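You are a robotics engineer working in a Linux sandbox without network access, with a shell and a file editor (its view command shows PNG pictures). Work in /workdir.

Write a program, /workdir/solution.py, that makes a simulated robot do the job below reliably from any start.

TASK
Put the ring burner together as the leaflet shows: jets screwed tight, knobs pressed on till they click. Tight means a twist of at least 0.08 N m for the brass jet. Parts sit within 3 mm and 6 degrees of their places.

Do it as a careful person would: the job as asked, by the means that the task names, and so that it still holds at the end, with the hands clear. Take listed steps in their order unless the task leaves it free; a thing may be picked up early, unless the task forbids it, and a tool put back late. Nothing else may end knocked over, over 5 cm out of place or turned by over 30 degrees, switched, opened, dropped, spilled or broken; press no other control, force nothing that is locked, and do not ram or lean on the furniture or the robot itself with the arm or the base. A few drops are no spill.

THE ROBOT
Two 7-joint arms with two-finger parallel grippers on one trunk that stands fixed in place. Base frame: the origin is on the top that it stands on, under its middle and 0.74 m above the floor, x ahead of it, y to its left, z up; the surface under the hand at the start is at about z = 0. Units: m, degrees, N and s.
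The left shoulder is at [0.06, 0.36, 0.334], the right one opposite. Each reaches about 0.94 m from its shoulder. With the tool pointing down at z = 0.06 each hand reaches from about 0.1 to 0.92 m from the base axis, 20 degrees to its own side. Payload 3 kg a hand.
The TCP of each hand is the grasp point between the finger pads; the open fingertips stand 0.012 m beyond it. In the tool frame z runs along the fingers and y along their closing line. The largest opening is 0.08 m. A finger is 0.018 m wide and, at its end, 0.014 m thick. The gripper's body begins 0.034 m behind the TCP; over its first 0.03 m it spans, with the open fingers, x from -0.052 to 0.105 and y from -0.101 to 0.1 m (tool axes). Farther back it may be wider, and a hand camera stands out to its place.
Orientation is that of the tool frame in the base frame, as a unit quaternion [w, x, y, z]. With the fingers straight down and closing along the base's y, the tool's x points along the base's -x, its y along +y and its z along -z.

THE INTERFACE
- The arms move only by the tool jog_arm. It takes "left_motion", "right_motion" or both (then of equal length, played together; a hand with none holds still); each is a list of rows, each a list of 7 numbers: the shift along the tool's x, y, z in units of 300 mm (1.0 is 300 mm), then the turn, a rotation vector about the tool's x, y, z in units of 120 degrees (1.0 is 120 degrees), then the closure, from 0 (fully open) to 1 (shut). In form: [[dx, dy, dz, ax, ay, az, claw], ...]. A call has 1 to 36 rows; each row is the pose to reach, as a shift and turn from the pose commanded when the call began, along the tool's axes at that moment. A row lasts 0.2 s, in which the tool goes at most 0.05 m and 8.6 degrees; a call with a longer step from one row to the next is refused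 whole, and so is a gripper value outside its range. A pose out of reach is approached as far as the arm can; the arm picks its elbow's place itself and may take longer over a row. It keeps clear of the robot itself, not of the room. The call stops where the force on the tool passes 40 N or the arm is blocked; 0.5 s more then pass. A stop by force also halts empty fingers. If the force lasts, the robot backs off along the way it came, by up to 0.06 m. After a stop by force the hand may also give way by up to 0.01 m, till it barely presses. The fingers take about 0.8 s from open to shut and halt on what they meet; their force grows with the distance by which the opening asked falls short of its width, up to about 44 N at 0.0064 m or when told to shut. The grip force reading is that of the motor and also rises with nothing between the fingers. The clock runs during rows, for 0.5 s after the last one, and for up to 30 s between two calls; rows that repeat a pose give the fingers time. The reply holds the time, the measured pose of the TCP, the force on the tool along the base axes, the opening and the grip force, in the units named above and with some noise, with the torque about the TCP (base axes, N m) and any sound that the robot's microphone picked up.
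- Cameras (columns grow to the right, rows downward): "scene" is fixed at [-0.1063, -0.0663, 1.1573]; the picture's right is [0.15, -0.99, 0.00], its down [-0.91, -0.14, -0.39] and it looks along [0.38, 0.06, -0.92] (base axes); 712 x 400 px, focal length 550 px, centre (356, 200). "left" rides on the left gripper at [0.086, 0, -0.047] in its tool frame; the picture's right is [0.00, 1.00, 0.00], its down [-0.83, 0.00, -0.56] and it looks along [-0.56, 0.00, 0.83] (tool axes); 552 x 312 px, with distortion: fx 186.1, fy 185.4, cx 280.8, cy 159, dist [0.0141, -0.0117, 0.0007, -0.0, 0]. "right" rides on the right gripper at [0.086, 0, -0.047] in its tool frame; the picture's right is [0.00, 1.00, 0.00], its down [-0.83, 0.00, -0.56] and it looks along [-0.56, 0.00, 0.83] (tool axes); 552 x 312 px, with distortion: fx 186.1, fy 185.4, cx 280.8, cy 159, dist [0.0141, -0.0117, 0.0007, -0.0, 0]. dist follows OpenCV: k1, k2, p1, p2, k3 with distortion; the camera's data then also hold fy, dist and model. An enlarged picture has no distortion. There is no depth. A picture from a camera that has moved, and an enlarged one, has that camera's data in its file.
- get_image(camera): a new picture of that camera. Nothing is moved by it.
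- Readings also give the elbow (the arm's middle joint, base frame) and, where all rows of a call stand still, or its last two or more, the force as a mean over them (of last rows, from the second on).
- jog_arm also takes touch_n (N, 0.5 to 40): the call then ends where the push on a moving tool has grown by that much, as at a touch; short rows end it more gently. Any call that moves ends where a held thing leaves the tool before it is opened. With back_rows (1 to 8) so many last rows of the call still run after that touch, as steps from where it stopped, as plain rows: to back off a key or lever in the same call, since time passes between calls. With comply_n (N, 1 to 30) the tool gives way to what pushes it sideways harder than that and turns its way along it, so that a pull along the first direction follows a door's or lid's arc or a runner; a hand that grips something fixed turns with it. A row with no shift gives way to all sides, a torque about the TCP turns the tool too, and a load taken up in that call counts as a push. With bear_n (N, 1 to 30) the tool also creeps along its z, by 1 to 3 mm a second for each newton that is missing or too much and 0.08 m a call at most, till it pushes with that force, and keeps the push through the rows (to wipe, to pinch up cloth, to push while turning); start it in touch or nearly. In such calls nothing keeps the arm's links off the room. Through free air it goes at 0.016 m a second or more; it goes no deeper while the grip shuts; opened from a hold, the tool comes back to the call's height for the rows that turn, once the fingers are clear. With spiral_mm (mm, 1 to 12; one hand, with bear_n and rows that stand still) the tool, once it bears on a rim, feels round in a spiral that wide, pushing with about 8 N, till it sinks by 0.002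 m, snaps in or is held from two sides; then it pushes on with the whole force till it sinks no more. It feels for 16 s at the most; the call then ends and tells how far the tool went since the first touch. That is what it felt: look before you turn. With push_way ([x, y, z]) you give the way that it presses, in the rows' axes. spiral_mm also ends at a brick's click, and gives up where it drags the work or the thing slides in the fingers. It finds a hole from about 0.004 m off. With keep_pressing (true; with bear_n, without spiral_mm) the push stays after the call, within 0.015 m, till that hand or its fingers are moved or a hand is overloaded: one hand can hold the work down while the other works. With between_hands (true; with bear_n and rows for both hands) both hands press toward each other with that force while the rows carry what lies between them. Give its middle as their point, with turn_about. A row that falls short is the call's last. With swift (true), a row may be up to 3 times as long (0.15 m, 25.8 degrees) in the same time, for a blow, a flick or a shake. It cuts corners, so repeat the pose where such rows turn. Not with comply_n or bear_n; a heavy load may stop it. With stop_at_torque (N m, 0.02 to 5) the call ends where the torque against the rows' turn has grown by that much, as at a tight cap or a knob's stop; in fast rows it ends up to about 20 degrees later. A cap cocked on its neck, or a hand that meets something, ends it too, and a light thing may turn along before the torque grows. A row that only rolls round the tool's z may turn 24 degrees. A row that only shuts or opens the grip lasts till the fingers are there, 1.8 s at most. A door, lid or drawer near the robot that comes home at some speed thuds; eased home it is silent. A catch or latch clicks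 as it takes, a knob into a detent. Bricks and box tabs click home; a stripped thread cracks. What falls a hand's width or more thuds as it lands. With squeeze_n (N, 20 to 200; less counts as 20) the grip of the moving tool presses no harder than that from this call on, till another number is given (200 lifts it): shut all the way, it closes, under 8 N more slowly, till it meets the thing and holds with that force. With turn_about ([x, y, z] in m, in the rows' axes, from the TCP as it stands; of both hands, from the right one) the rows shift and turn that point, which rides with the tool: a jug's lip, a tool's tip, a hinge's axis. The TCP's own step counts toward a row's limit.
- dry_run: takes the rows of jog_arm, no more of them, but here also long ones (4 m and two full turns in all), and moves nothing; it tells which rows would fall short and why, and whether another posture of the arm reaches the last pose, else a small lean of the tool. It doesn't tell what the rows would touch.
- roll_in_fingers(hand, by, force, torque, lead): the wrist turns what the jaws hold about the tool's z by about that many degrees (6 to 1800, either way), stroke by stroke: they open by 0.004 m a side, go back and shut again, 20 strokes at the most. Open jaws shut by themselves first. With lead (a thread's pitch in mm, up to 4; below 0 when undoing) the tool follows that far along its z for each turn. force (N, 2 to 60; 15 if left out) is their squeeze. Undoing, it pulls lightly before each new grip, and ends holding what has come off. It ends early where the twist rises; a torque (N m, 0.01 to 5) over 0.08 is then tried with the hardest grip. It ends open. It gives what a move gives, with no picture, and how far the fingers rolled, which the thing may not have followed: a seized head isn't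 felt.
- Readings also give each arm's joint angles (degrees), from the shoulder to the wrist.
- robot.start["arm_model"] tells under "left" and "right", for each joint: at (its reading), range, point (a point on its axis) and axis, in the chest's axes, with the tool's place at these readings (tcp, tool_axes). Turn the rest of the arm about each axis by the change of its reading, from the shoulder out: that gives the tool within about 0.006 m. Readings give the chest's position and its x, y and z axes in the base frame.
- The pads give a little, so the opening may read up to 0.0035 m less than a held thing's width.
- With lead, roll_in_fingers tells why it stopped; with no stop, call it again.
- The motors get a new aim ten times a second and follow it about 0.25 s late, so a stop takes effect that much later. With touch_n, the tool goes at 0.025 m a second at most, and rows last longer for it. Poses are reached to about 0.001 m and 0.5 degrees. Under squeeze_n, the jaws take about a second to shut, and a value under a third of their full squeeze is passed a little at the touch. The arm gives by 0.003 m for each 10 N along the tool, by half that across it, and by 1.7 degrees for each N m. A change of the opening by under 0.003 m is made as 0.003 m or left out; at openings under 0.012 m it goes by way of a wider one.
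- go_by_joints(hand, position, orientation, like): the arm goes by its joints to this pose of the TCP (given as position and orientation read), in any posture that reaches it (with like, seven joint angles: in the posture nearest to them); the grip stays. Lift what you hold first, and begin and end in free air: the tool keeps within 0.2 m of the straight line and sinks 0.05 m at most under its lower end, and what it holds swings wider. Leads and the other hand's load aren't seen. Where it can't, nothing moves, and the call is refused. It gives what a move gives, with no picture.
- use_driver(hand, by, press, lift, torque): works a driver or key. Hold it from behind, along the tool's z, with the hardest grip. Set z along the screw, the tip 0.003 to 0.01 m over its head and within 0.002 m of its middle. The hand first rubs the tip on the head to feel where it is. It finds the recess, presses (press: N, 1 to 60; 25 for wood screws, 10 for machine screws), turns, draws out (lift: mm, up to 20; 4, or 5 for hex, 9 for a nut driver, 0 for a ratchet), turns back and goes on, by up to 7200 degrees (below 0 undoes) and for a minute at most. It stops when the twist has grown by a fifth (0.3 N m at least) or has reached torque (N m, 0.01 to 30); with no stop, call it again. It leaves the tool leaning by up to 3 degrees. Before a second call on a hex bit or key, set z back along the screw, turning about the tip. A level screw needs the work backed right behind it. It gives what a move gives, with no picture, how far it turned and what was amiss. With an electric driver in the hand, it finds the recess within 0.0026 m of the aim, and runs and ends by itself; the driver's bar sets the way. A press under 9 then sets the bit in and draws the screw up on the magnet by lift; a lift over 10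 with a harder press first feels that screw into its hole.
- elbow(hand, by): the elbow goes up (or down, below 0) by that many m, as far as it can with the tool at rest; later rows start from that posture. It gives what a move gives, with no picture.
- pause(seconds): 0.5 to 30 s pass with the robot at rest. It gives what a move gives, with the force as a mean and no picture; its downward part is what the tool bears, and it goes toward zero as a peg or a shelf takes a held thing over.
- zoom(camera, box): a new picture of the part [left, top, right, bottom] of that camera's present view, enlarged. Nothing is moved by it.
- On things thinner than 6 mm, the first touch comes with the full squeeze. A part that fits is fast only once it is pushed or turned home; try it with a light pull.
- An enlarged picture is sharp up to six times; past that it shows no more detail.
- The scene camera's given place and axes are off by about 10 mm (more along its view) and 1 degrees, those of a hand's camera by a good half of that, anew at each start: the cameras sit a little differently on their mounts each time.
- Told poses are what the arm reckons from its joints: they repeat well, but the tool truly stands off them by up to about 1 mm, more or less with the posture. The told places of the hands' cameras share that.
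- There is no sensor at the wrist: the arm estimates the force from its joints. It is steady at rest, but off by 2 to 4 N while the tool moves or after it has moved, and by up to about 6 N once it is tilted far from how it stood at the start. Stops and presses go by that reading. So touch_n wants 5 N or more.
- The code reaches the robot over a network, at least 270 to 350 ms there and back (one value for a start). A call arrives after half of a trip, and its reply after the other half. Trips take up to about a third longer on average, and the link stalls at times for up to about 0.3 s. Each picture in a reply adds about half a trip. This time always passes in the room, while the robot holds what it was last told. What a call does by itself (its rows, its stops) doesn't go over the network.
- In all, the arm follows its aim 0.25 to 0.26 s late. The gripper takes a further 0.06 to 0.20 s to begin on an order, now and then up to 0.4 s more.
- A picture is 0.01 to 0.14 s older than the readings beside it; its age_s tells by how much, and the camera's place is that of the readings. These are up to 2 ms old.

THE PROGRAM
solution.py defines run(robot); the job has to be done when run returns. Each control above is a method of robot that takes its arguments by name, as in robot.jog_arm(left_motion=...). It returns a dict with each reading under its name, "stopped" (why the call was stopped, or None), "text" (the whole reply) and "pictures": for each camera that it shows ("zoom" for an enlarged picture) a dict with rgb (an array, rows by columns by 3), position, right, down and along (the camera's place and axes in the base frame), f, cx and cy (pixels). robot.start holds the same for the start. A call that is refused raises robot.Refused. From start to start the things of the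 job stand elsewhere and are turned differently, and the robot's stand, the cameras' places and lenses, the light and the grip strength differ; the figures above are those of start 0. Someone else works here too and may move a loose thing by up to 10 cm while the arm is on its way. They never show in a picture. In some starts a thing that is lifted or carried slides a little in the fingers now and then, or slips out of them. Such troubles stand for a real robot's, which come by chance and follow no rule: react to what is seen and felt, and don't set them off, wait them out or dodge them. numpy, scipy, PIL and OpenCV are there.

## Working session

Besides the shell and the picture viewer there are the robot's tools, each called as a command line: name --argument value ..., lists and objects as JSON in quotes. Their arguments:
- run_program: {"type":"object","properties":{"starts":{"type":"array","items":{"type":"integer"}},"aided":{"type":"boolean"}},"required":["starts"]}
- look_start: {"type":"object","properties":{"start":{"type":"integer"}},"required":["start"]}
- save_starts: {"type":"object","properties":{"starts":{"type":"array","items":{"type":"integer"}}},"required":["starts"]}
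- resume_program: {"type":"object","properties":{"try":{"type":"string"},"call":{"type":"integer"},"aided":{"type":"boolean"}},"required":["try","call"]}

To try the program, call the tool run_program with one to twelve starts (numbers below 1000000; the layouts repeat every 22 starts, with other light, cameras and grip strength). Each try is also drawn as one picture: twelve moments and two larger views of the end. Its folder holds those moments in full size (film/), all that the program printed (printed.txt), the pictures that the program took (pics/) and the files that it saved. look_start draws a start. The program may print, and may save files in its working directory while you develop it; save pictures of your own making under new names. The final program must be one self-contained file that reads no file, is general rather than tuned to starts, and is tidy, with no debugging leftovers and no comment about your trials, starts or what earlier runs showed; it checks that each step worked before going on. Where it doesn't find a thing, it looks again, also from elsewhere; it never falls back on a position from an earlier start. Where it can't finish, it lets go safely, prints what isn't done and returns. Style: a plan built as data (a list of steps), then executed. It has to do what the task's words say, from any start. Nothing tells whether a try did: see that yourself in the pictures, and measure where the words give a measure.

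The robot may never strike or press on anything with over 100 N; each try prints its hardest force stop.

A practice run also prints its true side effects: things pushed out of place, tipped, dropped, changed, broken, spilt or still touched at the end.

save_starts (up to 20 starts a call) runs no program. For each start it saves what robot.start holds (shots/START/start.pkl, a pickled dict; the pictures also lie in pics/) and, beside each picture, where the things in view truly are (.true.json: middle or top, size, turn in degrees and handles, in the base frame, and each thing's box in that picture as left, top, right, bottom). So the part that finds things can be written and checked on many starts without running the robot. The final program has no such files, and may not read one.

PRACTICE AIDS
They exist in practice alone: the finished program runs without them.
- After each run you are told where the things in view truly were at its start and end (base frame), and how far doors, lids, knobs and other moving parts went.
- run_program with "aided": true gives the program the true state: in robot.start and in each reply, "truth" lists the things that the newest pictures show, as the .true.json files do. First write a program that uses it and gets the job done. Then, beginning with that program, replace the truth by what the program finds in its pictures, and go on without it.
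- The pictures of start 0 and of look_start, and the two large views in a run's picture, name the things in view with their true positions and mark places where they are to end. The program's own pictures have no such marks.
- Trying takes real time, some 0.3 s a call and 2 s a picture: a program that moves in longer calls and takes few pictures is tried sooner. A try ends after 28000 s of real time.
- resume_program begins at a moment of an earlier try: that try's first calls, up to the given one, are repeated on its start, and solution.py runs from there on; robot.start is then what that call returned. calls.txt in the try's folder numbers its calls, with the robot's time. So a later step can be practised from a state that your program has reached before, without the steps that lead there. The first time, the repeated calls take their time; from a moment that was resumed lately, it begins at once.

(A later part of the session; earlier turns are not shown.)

```bash
cd /workdir && ls && wc -l src/*
```

```text
data
dev.py
ed.py
exp1.py
exp16.py
exp2.py
exp3.py
exp4.py
exp5.py
exp6.py
fake.py
hook.py
kin.py
lg
mk.py
mon.sh
pics
plan.sh
runs
sec
shots
solution.py
src
start0
tmp
vdev.py
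vw
xl.py
## context 5
Knob click is reported as "heard: snap" (20-30 N); "pop" = pulled off (never pull a snapped knob: lifts the frame). After bear_n the commanded pose stays deep (0.35 mm/N): unload first.
follow_frame/make_sure_of_frame handle a shifted frame. Run 018 = first full aided no-cache run, starts 22..32.
   296 src/a_geometry.py
    56 src/b_shapes.py
   122 src/c_kinematics.py
   282 src/d_vision.py
   134 src/e_arm.py
   259 src/f_room.py
   145 src/g_search.py
   291 src/h_moves.py
   467 src/i_job.py
   103 src/j_plan.py
  2155 total
```

```bash
cd /workdir && cat src/a_geometry.py src/b_shapes.py src/c_kinematics.py
```

```text
import itertools
from collections import Counter, namedtuple
from contextlib import suppress
from dataclasses import dataclass
from functools import cached_property

import cv2
import numpy as np
from scipy.optimize import least_squares
from scipy.sparse.csgraph import dijkstra
from scipy.spatial import cKDTree
from scipy.spatial.distance import cdist
from scipy.spatial.transform import Rotation

MM = 0.001
X, Y, Z = np.eye(3)


# ---------------------------------------------------------------- poses

def unit(v):
    return np.asarray(v, float) / (np.linalg.norm(v, axis=-1, keepdims=True) + 1e-12)


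def spin(vector):
    """Rotation matrix of a rotation vector in radians."""
    return cv2.Rodrigues(np.asarray(vector, float))[0]


def turn(axis, degrees):
    return spin(unit(axis) * np.radians(degrees))


def spin_vector(R):
    return Rotation.from_matrix(R).as_rotvec()


def angle(a, b):
    return np.degrees(np.arccos(np.clip(unit(a) @ unit(b), -1, 1)))


def swing(a, b):
    """The shortest rotation that takes direction a to direction b."""
    axis = np.cross(a, b)
    if np.linalg.norm(axis) < 1e-9:
        axis = np.cross(a, X if abs(unit(a)[0]) < 0.9 else Y)
    return turn(axis, angle(a, b))


def pose(p=(0, 0, 0), R=None):
    T = np.eye(4)
    T[:3, 3] = p
    if R is not None:
        T[:3, :3] = R
    return T


def inverse(T):
    return pose(-T[:3, :3].T @ T[:3, 3], T[:3, :3].T)


def apply(T, points):
    """The points as placed by a pose, or by each of several."""
    return np.asarray(points, float) @ T[..., :3, :3].swapaxes(-1, -2) + (T[:, None, :3, 3] if T.ndim > 2 else T[:3, 3])


def shifted(T, by):
    T = T.copy()
    T[..., :3, 3] += by
    return T


def turned(T, R, about):
    return pose(about + R @ (T[:3, 3] - about), R @ T[:3, :3])


def apart(A, B):
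    """Distance and angle in degrees between two poses."""
    return (np.linalg.norm(A[:3, 3] - B[:3, 3]),
            np.degrees(np.linalg.norm(spin_vector(A[:3, :3].T @ B[:3, :3]))))


def close(A, B, millimetres, degrees):
    return bool(np.all(np.less(apart(A, B), (millimetres * MM, degrees))))


def blend(A, B, shares):
    """Poses at these shares of the straight way from A to B."""
    vector = spin_vector(A[:3, :3].T @ B[:3, :3])
    return [pose(A[:3, 3] + s * (B[:3, 3] - A[:3, 3]), A[:3, :3] @ spin(s * vector)) for s in shares]


def between(A, B, step=20 * MM, step_degrees=8):
    """Evenly spaced poses from A (left out) to B."""
    distance, degrees = apart(A, B)
    count = int(max(1, np.ceil(distance / step), np.ceil(degrees / step_degrees)))
    return blend(A, B, np.arange(1, count + 1) / count)


def pointing_down(yaw, tilt=0):
    """A tool orientation; at yaw 0 the camera is on the robot's side, and a positive tilt lifts it."""
    return turn(Z, yaw) @ turn(Y, 180 + tilt)


# ---------------------------------------------------------------- solids

class Solid:
    """A flat outline (mm) swept into space, with its signed distance and its edges."""

    def __init__(self, outlines, at):
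        self.outlines = [np.array(o, float) * MM for o in outlines]
        self.at = np.eye(4) if at is None else at
        self.back = inverse(self.at)
        corners = np.vstack(self.outlines)
        self.cell = max(0.2 * MM, np.ptp(corners, axis=0).max() / 500)
        self.low = corners.min(0) - 12 * MM
        self.high = corners.max(0) + 12 * MM
        columns, rows = np.ceil((self.high - self.low) / self.cell).astype(int) + 1
        mask = np.zeros((rows, columns), np.uint8)
        cv2.fillPoly(mask, [np.round((o - self.low) / self.cell * 16).astype(np.int32)
                            for o in self.filled()], 1, shift=4)
        outside, inside = (cv2.distanceTransform(m, cv2.DIST_L2, 5) for m in (1 - mask, mask))
        self.field = (outside - np.maximum(inside - 1, 0)) * self.cell

    def filled(self):
        return self.outlines

    def flat_distance(self, a, b):
        ca, cb = np.clip(a, self.low[0], self.high[0]), np.clip(b, self.low[1], self.high[1])
        near = self.field[((cb - self.low[1]) / self.cell + 0.5).astype(int),
                          ((ca - self.low[0]) / self.cell + 0.5).astype(int)]
        return near + np.hypot(a - ca, b - cb)

    def sides(self):
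        for outline in self.outlines:
            yield from zip(outline, np.roll(outline, -1, axis=0))


def line(a, b, step):
    count = max(1, int(round(np.linalg.norm(np.subtract(b, a)) / step)))
    s = (np.arange(count)[:, None] + 0.5) / count
    return a + s * np.subtract(b, a), np.tile(unit(np.subtract(b, a)), (count, 1))


def circle(radius, z, step):
    count = max(10, int(2 * np.pi * radius / step))
    t = np.arange(count) * 2 * np.pi / count
    return (np.c_[radius * np.cos(t), radius * np.sin(t), np.full(count, z)],
            np.c_[-np.sin(t), np.cos(t), np.zeros(count)])


def joined(pairs):
    return tuple(np.vstack(column) for column in zip(*pairs))


class Lathe(Solid):
    """A solid of revolution about z, from (radius, z) corners."""

    def __init__(self, profile, at=None):
        super().__init__([profile], at)

    def filled(self):
        outline = self.outlines[0].copy()
        outline[outline[:, 0] == 0, 0] = -12 * MM
        return [outline]

    def distance(self, p):
        return self.flat_distance(np.hypot(p[..., 0], p[..., 1]), p[..., 2])

    def creases(self, step):
        return joined(circle(r, z, step) for r, z in self.outlines[0] if r > 0)

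    def contours(self, eye, step):
        """The lines along which the view from the eye grazes the cones and cylinders."""
        found = []
        for (r0, z0), (r1, z1) in self.sides():
            if abs(z1 - z0) < step or r0 + r1 == 0:
                continue
            cosine = (r0 + (r1 - r0) * (eye[2] - z0) / (z1 - z0)) / (np.hypot(*eye[:2]) + 1e-9)
            if abs(cosine) < 1:
                for t in np.arctan2(eye[1], eye[0]) + np.arccos(cosine) * np.array([-1, 1]):
                    way = np.array([np.cos(t), np.sin(t), 0])
                    found.append(line(r0 * way + z0 * Z, r1 * way + z1 * Z, step))
        return found

    def skin(self, step):
        rings = [p for a, b in self.sides() for p in [a, *line(a, b, step)[0][1:]]]
        return np.vstack([circle(r, z, step)[0] for r, z in rings if r > 0])


class Prism(Solid):
    """Outlines in x and y (later ones are holes), drawn out between two heights."""

    def __init__(self, outlines, heights, at=None):
        super().__init__(outlines, at)
        self.heights = np.array(heights, float) * MM

    def distance(self, p):
        flat = self.flat_distance(p[..., 0], p[..., 1])
        tall = np.abs(p[..., 2] - self.heights.mean()) - np.ptp(self.heights) / 2
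        return np.minimum(np.maximum(flat, tall), 0) + np.hypot(np.maximum(flat, 0), np.maximum(tall, 0))

    def creases(self, step):
        found = [line(np.r_[a, z], np.r_[b, z], step) for a, b in self.sides() for z in self.heights]
        found += [line(np.r_[a, self.heights[0]], np.r_[a, self.heights[1]], step)
                  for outline in self.outlines if len(outline) < 16 for a in outline]
        return joined(found)

    def contours(self, eye, step):
        return []

    def skin(self, step):
        grid = np.stack(np.meshgrid(*map(np.arange, self.low, self.high, (step, step))), -1).reshape(-1, 2)
        face = grid[self.flat_distance(*grid.T) <= 0]
        rim = np.vstack([np.vstack([a, line(a, b, step)[0]]) for a, b in self.sides()])
        levels = np.linspace(*self.heights, int(np.ptp(self.heights) / step) + 2)
        return np.vstack([np.c_[face, np.full(len(face), z)] for z in self.heights]
                         + [np.c_[rim, np.full(len(rim), z)] for z in levels])


def rectangle(x0, x1, y0, y1):
    return [(x0, y0), (x1, y0), (x1, y1), (x0, y1)]


def block(x0, x1, y0, y1, z0, z1, at=None):
    return Prism([rectangle(x0, x1, y0, y1)], (z0, z1), at)


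def polygon(radius, count, x=0, y=0, phase=0):
    t = np.radians(phase) + np.arange(count) * 2 * np.pi / count
    return np.c_[x + radius * np.cos(t), y + radius * np.sin(t)]


def mm(x=0, y=0, z=0, R=None):
    return pose(np.array([x, y, z]) * MM, R)


class Shape:
    """A rigid union of solids, less the bores."""

    def __init__(self, solids, bores=(), step=1.5):
        self.solids, self.bores, self.step = list(solids), list(bores), step * MM
        self.creases = joined((apply(s.at, p), t @ s.at[:3, :3].T)
                              for s in self.solids + self.bores for p, t in [s.creases(self.step)])
        on_surface = np.abs(self.distance(self.creases[0])) < 0.8 * MM
        self.creases = tuple(column[on_surface] for column in self.creases)
        low, high = self.creases[0].min(0), self.creases[0].max(0)
        self.middle, self.half = (low + high) / 2, (high - low) / 2
        self.radius = np.linalg.norm(self.creases[0] - self.middle, axis=1).max()
        self.skins, self.sketches = {}, {}

    def distance(self, points):
        distance = np.min([s.distance(apply(s.back, points)) for s in self.solids], axis=0)
        for bore in self.bores:
            distance = np.maximum(distance, -bore.distance(apply(bore.back, points)))
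        return distance

    def skin(self, step=4 * MM):
        if step not in self.skins:
            self.skins[step] = np.vstack([apply(s.at, s.skin(step)) for s in self.solids])
        return self.skins[step]

    def hides(self, points, eye):
        """Which of the points this shape hides from the eye (all in its own frame)."""
        way = unit(eye - points)
        nearest = np.sum((self.middle - points) * way, axis=1)
        half = self.radius ** 2 - np.sum((points + nearest[:, None] * way - self.middle) ** 2, axis=1)
        half = np.sqrt(np.maximum(half, 0))
        gone = np.maximum(nearest - half, 0.8 * MM)
        end = np.minimum(nearest + half, np.linalg.norm(eye - points, axis=1) - 20 * MM)
        hidden = np.zeros(len(points), bool)
        live = np.flatnonzero(gone < end)
        while len(live):
            distance = self.distance(points[live] + gone[live, None] * way[live])
            hidden[live] = distance < -0.1 * MM
            gone[live] += np.maximum(distance, 0.4 * MM + 0.15 * np.minimum(gone[live], 15 * MM))
            live = live[~hidden[live] & (gone[live] < end[live])]
        return hidden

    def edges(self, eye, thin=1):
        """Points and tangents of the edges that are seen from the eye."""
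        found = [self.creases]
        for s in self.solids:
            found += [(apply(s.at, p), t @ s.at[:3, :3].T) for p, t in s.contours(apply(s.back, eye), self.step)]
        points, tangents = (column[::thin] for column in joined(found))
        seen = ~self.hides(points, eye)
        return points[seen], tangents[seen]

    def sketch(self, eye):
        """Fewer points of the edges, as seen from about the eye."""
        way = eye - self.middle
        key = (*np.round(5 * unit(way)), np.round(2 * np.log(np.linalg.norm(way))))
        if key not in self.sketches:
            self.sketches[key] = self.edges(self.middle + unit(key[:3]) * np.exp(key[3] / 2),
                                            thin=max(1, len(self.creases[0]) // 300))
        return self.sketches[key]
# ---------------------------------------------------------------- the parts (mm, standing on z = 0)

BOARD_TOP = 10 * MM
STUDS = [(0, 0), (0, -68), (0, 68)]
STEMS = [(-143, -34), (-143, 34)]
SOCKETS = [mm(R=turn(Z, bearing)) @ mm(112.4) for bearing in (-135, 135, -45, 45)]
ON_EDGE = mm(R=turn(X, 90))


def lathe(*profile, step=1.5):
    return Shape([Lathe(profile)], step=step)


BOARD = Shape([block(-190, 150, -440, 440, -10, 0), block(-189, 149, -439, 439, -50, -1)], step=6)
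LEAFLET = Shape([Prism([[(152, -10), (304, 253), (330, 253), (330, -10)]], (-213, 213), ON_EDGE)], step=30)
FITTINGS = Shape(
    [Lathe([(0, 19.7), (11.9, 19.7), (11.9, 26.2), (10.5, 28), (3.8, 28), (3.8, 36.2), (0, 36.2)], mm(*at))
     for at in STUDS]
    + [Prism([polygon(11.1, 6)], (27.9, 36), mm(*at)) for at in STEMS]
    + [Lathe([(0, 36), (3.9, 36), (3.9, 47), (2.9, 48), (0, 48)], mm(*at)) for at in STEMS]
    + [Lathe([(0, 54.3), (4.2, 54.3), (4.2, 87), (0, 87)], mm(-143.5, 0, 20.3) @ ON_EDGE)])
FRAME = Shape(
    [Lathe([(0, 0), (115, 0), (115, 14), (127.4, 14), (127.4, 19.7), (0, 19.7)]),
     block(-164.1, -115.5, -54.3, 54.3, 0, 27.9), *FITTINGS.solids]
    + [Prism([rectangle(-15.3, 15.3, -9.3, 9.3), rectangle(-12.4, 12.4, -6.4, 6.4)], (19.7, 62), at)
       for at in SOCKETS])

JET = lathe((4.5, 0), (8.35, 0), (8.35, 11.6), (8.35, 15.4), (3, 23.9), (0.7, 23.9), (0.7, 10), (4.5, 10), step=0.8)
TUBE = lathe((12.5, 0), (22, 0), (22, 3.2), (18, 3.2), (18, 54.4), (17, 55.4), (14, 55.4), (14, 61.5),
             (12.5, 62.6), (9.3, 62.6), (9.3, 40), (12.5, 36))
COLLAR = lathe((19, 0), (21.8, 0), (21.8, 18), (19, 18))
CUP = lathe((14.7, 0), (28, 0), (28, 17.3), (25, 17.3), (24.1, 16.3), (24.1, 7), (16.2, 7), (14.7, 5.3))
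CAP = lathe((0, 0), (23, 0), (23, 5), (28.1, 5), (28.1, 12.6), (21.5, 17.6), (0, 18))
KNOB = lathe((4, 0), (16.6, 0), (16.6, 13.3), (15.4, 13.3), (15.4, 19.8), (0, 21.5), (0, 12), (4, 12))
BURNER_RING = Shape(
    [Lathe([(46.7, 0), (89.8, 0), (89.8, 18), (86.5, 18), (86.5, 8), (49.9, 8), (49.9, 18), (46.7, 18)])],
    [Lathe([(0, -9), (14.6, -9), (14.6, 0), (14.6, 8), (14.6, 19), (0, 19)], mm(0, y)) for y in (-68, 68)], step=3)
FLAME_RING = lathe((50.5, 0), (86, 0), (86, 6), (90, 6), (90, 10), (84, 15.8), (52, 15.8), (46, 10),
                   (46, 6), (50.5, 6), step=3)
SUPPORT = Shape([Prism([[(-10.5, 0), (10.5, 0), (10.5, 86.6), (5.8, 92), (-52, 92), (-52, 82.4), (-10.5, 72.7)]],
                       (-4.8, 4.8), ON_EDGE)])
HOLDER = Shape([Prism([rectangle(-15.5, 15.5, -9.5, 9.5), rectangle(-11.5, 11.5, -6, 6)], (0, 22))])

# ---------------------------------------------------------------- the hand (mm, tool frame)

SIDEWAYS = mm(R=np.c_[Y, Z, X])
FINGER = Shape([Prism([[(0, 12), (13, 12), (15, 9), (15, -4), (26, -23), (26, -34), (0, -34)]], (-9, 9), SIDEWAYS)])
PALM = Shape([Prism([[(-20, -34), (20, -34), (32, -70), (32, -100), (-32, -100), (-32, -70)]], (-102, 102), ON_EDGE),
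              Prism([[(-26, -41), (-45, -41), (-52, -48), (-52, -86), (-26, -86)]], (-21, 21), ON_EDGE),
              Prism([[(66, -60), (90, -46), (99, -52), (105, -62), (75, -90), (30, -100), (30, -86)]],
                    (-14, 14), ON_EDGE)], step=5)
CAMERA = mm(86, 0, -47, np.c_[Y, (-0.8269, 0, -0.5624), (-0.5624, 0, 0.8269)])


def finger_places(gap):
    return [pose(side * gap / 2 * Y, turn(Z, 90 - 90 * side)) for side in (1, -1)]
# ---------------------------------------------------------------- kinematics

JOINT_OFFSETS = np.array([(0, 0, 0), (0, 0, 0), (0, 0, 0), (82.5, 0, 316), (-82.5, 0, 384), (0, 0, 0),
                          (-88, 0, 0)]) * MM
TOOL_LENGTH = 207 * MM
# Rods that cover the arm: link (-1 is the foot), both ends and radius in mm, number of balls.
RODS = [(-1, (0, 0, -290), (0, 0, -210), 72, 3), (-1, (-85, 0, -290), (-50, 0, -255), 70, 2),
        (0, (0, 0, -140), (0, -25, -70), 58, 2), (0, (0, -70, 0), (0, 70, 0), 58, 4),
        (1, (0, 25, 70), (0, 0, 210), 57, 4), (2, (50, 35, 265), (50, 35, 265), 57, 1),
        (3, (0, -58, 0), (0, 58, 0), 55, 3), (3, (-50, -35, 50), (-82.5, 0, 100), 57, 2),
        (4, (0, 0, -240), (0, -10, -190), 55, 2), (4, (0, -45, -145), (0, -85, -50), 38, 4),
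        (4, (0, 0, 0), (0, -80, 0), 50, 3), (5, (-45, 0, -10), (-45, 0, -10), 58, 1),
        (6, (0, 0, -42), (0, 0, 75), 47, 4), (6, (0, -72, 140), (0, 72, 140), 38, 5),
        (6, (-32, 0, 143), (55, 0, 128), 27, 3), (6, (88, 0, 147), (88, 0, 147), 20, 1),
        (6, (0, -45, 195), (0, 45, 195), 20, 4)]
BALL_LINK, BALL_AT, BALL_RADIUS = map(np.array, zip(*[
    (link, at * MM, radius * MM) for link, a, b, radius, count in RODS for at in np.linspace(a, b, count)]))
HAND_BALLS = (BALL_LINK == 6) & (BALL_AT[:, 2] > 0.1)
# How far the robot itself keeps a hand or an arm from each ball of another limb.
BALL_MARGIN = np.where(BALL_LINK < 0, 0, np.where(BALL_AT[:, 2] < -60 * MM, 7 * MM, 14 * MM))
UPPER_BALLS = (BALL_LINK >= 0) & (BALL_LINK <= 4)
BALL_PAIRS = np.nonzero((BALL_LINK[:, None] - BALL_LINK >= 4) & (BALL_LINK < 2)
                        | HAND_BALLS[:, None] & (BALL_LINK >= 2) & (BALL_LINK <= 4))
# The turns of the wrist about the tool's axis, away from the shoulder's direction, at which postures are sought.
WRIST_TURNS = np.radians([0, 180, *np.outer((1, -1), (8, 16, 26, 38, 52, 68, 85, 105, 125, 145, 163)).ravel()])


def about(axis, radians):
    return Rotation.from_rotvec(np.multiply.outer(radians.ravel(), axis)).as_matrix().reshape(*radians.shape, 3, 3)


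class Linkage:
    """One arm's kinematics. Joint angles are in radians and count alike for both arms."""

    def __init__(self, model, chest):
        self.shoulder = np.array(chest) + model['point'][0]
        self.signs = np.where(np.arange(7) % 2, 1, np.sign(model['axis'][0][2]))
        self.low, self.high = np.sort(np.radians(model['range']) * self.signs[:, None], axis=1).T
        self.side = np.sign(self.shoulder[1])

    def frames(self, q):
        R = np.broadcast_to(np.eye(3), q.shape[:-1] + (3, 3))
        p = np.broadcast_to(self.shoulder, q.shape[:-1] + (3,))
        turns, places = [], []
        for joint, offset in enumerate(JOINT_OFFSETS):
            p = p + R @ offset
            a, b = (2, 0) if joint % 2 else (0, 1)
            cos, sin = np.cos(q[..., joint, None]), np.sin(q[..., joint, None])
            before, R = R, R.copy()
            R[..., a] = cos * before[..., a] + sin * before[..., b]
            R[..., b] = cos * before[..., b] - sin * before[..., a]
            turns.append(R)
            places.append(p)
        return np.stack(turns, -3), np.stack(places, -2)

    def tool(self, q):
        R, p = self.frames(q)
        T = np.tile(np.eye(4), q.shape[:-1] + (1, 1))
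        T[..., :3, :3], T[..., :3, 3] = R[..., 6, :, :], p[..., 6, :] + TOOL_LENGTH * R[..., 6, :, 2]
        return T

    def balls(self, q):
        R, p = self.frames(q)
        centres = p[..., BALL_LINK, :] + np.einsum('...bij,bj->...bi', R[..., BALL_LINK, :, :], BALL_AT)
        centres[..., BALL_LINK < 0, :] = self.shoulder + BALL_AT[BALL_LINK < 0]
        return centres

    def own_clearance(self, balls):
        a, b = BALL_PAIRS
        needed = BALL_RADIUS[a] + BALL_RADIUS[b] + BALL_MARGIN[b] * (BALL_LINK[b] < 2)
        return (np.linalg.norm(balls[..., a, :] - balls[..., b, :], axis=-1) - needed).min(-1)

    def play(self, q):
        """How far the nearest joint is from its stop, in degrees."""
        return np.degrees(np.minimum(q - self.low, self.high - q).min(-1))

    def follow(self, q, targets, rounds=6):
        """The postures nearest to q that reach the targets, and which of them do."""
        free = True
        for _ in range(rounds):
            R, p = self.frames(q)
            tcp = p[:, 6] + TOOL_LENGTH * R[:, 6, :, 2]
            axes = np.stack([R[:, joint, :, 1 if joint % 2 else 2] for joint in range(7)], 1)
            J = np.concatenate([np.cross(axes, tcp[:, None] - p), 0.2 * axes], 2) * free
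            error = np.c_[targets[:, :3, 3] - tcp, 0.2 * spin_vector(targets[:, :3, :3] @ R[:, 6].transpose(0, 2, 1))]
            step = (J @ np.linalg.solve(J.transpose(0, 2, 1) @ J + 1e-4 * np.eye(6), error[..., None]))[..., 0]
            step /= np.maximum(1, np.abs(step).max(1, keepdims=True) / 0.4)
            q = np.clip(q + step, self.low, self.high)
            free = ((q > self.low) & (q < self.high))[..., None]
        return q, np.linalg.norm(error, axis=1) < 0.5 * MM

    def trace(self, q, path):
        """The postures along a path of poses, or None where the arm can't follow it."""
        postures = [q]
        for target in path:
            q, reached = self.follow(postures[-1][None], target[None])
            if not reached[0]:
                return None
            postures.append(q[0])
        return np.array(postures)

    def postures(self, targets):
        """For each target a spread of postures, solved in closed form, and which of them reach it."""
        (upper_x, _, upper_z), (fore_x, _, fore_z) = JOINT_OFFSETS[3:5]
        upper, fore = np.linalg.norm(JOINT_OFFSETS[3:5], axis=1)
        R = targets[:, None, :3, :3]
        flange = np.einsum('nij,ni->nj', R[:, 0], targets[:, :3, 3] - self.shoulder) - TOOL_LENGTH * Z
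        q7 = np.tile(np.pi - np.arctan2(flange[:, 1:2], flange[:, :1]) + WRIST_TURNS, 2)
        wrist = np.einsum('nkij,nj->nki', about(Z, q7), flange) - JOINT_OFFSETS[6]
        bend = (np.sum(wrist ** 2, axis=2) - upper ** 2 - fore ** 2) / (2 * upper * fore)
        q4 = np.arctan2(upper_x, upper_z) - np.arctan2(fore_x, fore_z) + np.arccos(bend.clip(-1, 1))
        along = (fore_z + upper_x * np.sin(q4) + upper_z * np.cos(q4)) / np.hypot(wrist[..., 0], wrist[..., 2])
        q6 = np.repeat((1, -1), len(WRIST_TURNS)) * np.arccos(along.clip(-1, 1)) - np.arctan2(wrist[..., 0], wrist[..., 2])
        seen = np.einsum('nkij,nkj->nki', about(Y, q6), wrist)
        q5 = np.pi - np.arctan2(seen[..., 1], seen[..., 0])
        R = R @ about(Z, -q7) @ about(Y, -q6) @ about(Z, -q5) @ about(Y, -q4)
        q = np.stack([np.arctan2(R[..., 1, 2], R[..., 0, 2]), np.arccos(R[..., 2, 2].clip(-1, 1)),
                      np.arctan2(R[..., 2, 1], -R[..., 2, 0]), q4, q5, q6, q7], -1)
        q = np.hstack([q, q * (1, -1, 1, 1, 1, 1, 1) + (np.pi, 0, np.pi, 0, 0, 0, 0)])
        middle = (self.low + self.high) / 2
        q = middle + (q - middle + np.pi) % (2 * np.pi) - np.pi
        return q, np.tile((np.abs(bend) < 1) & (np.abs(along) < 1), 2)
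```

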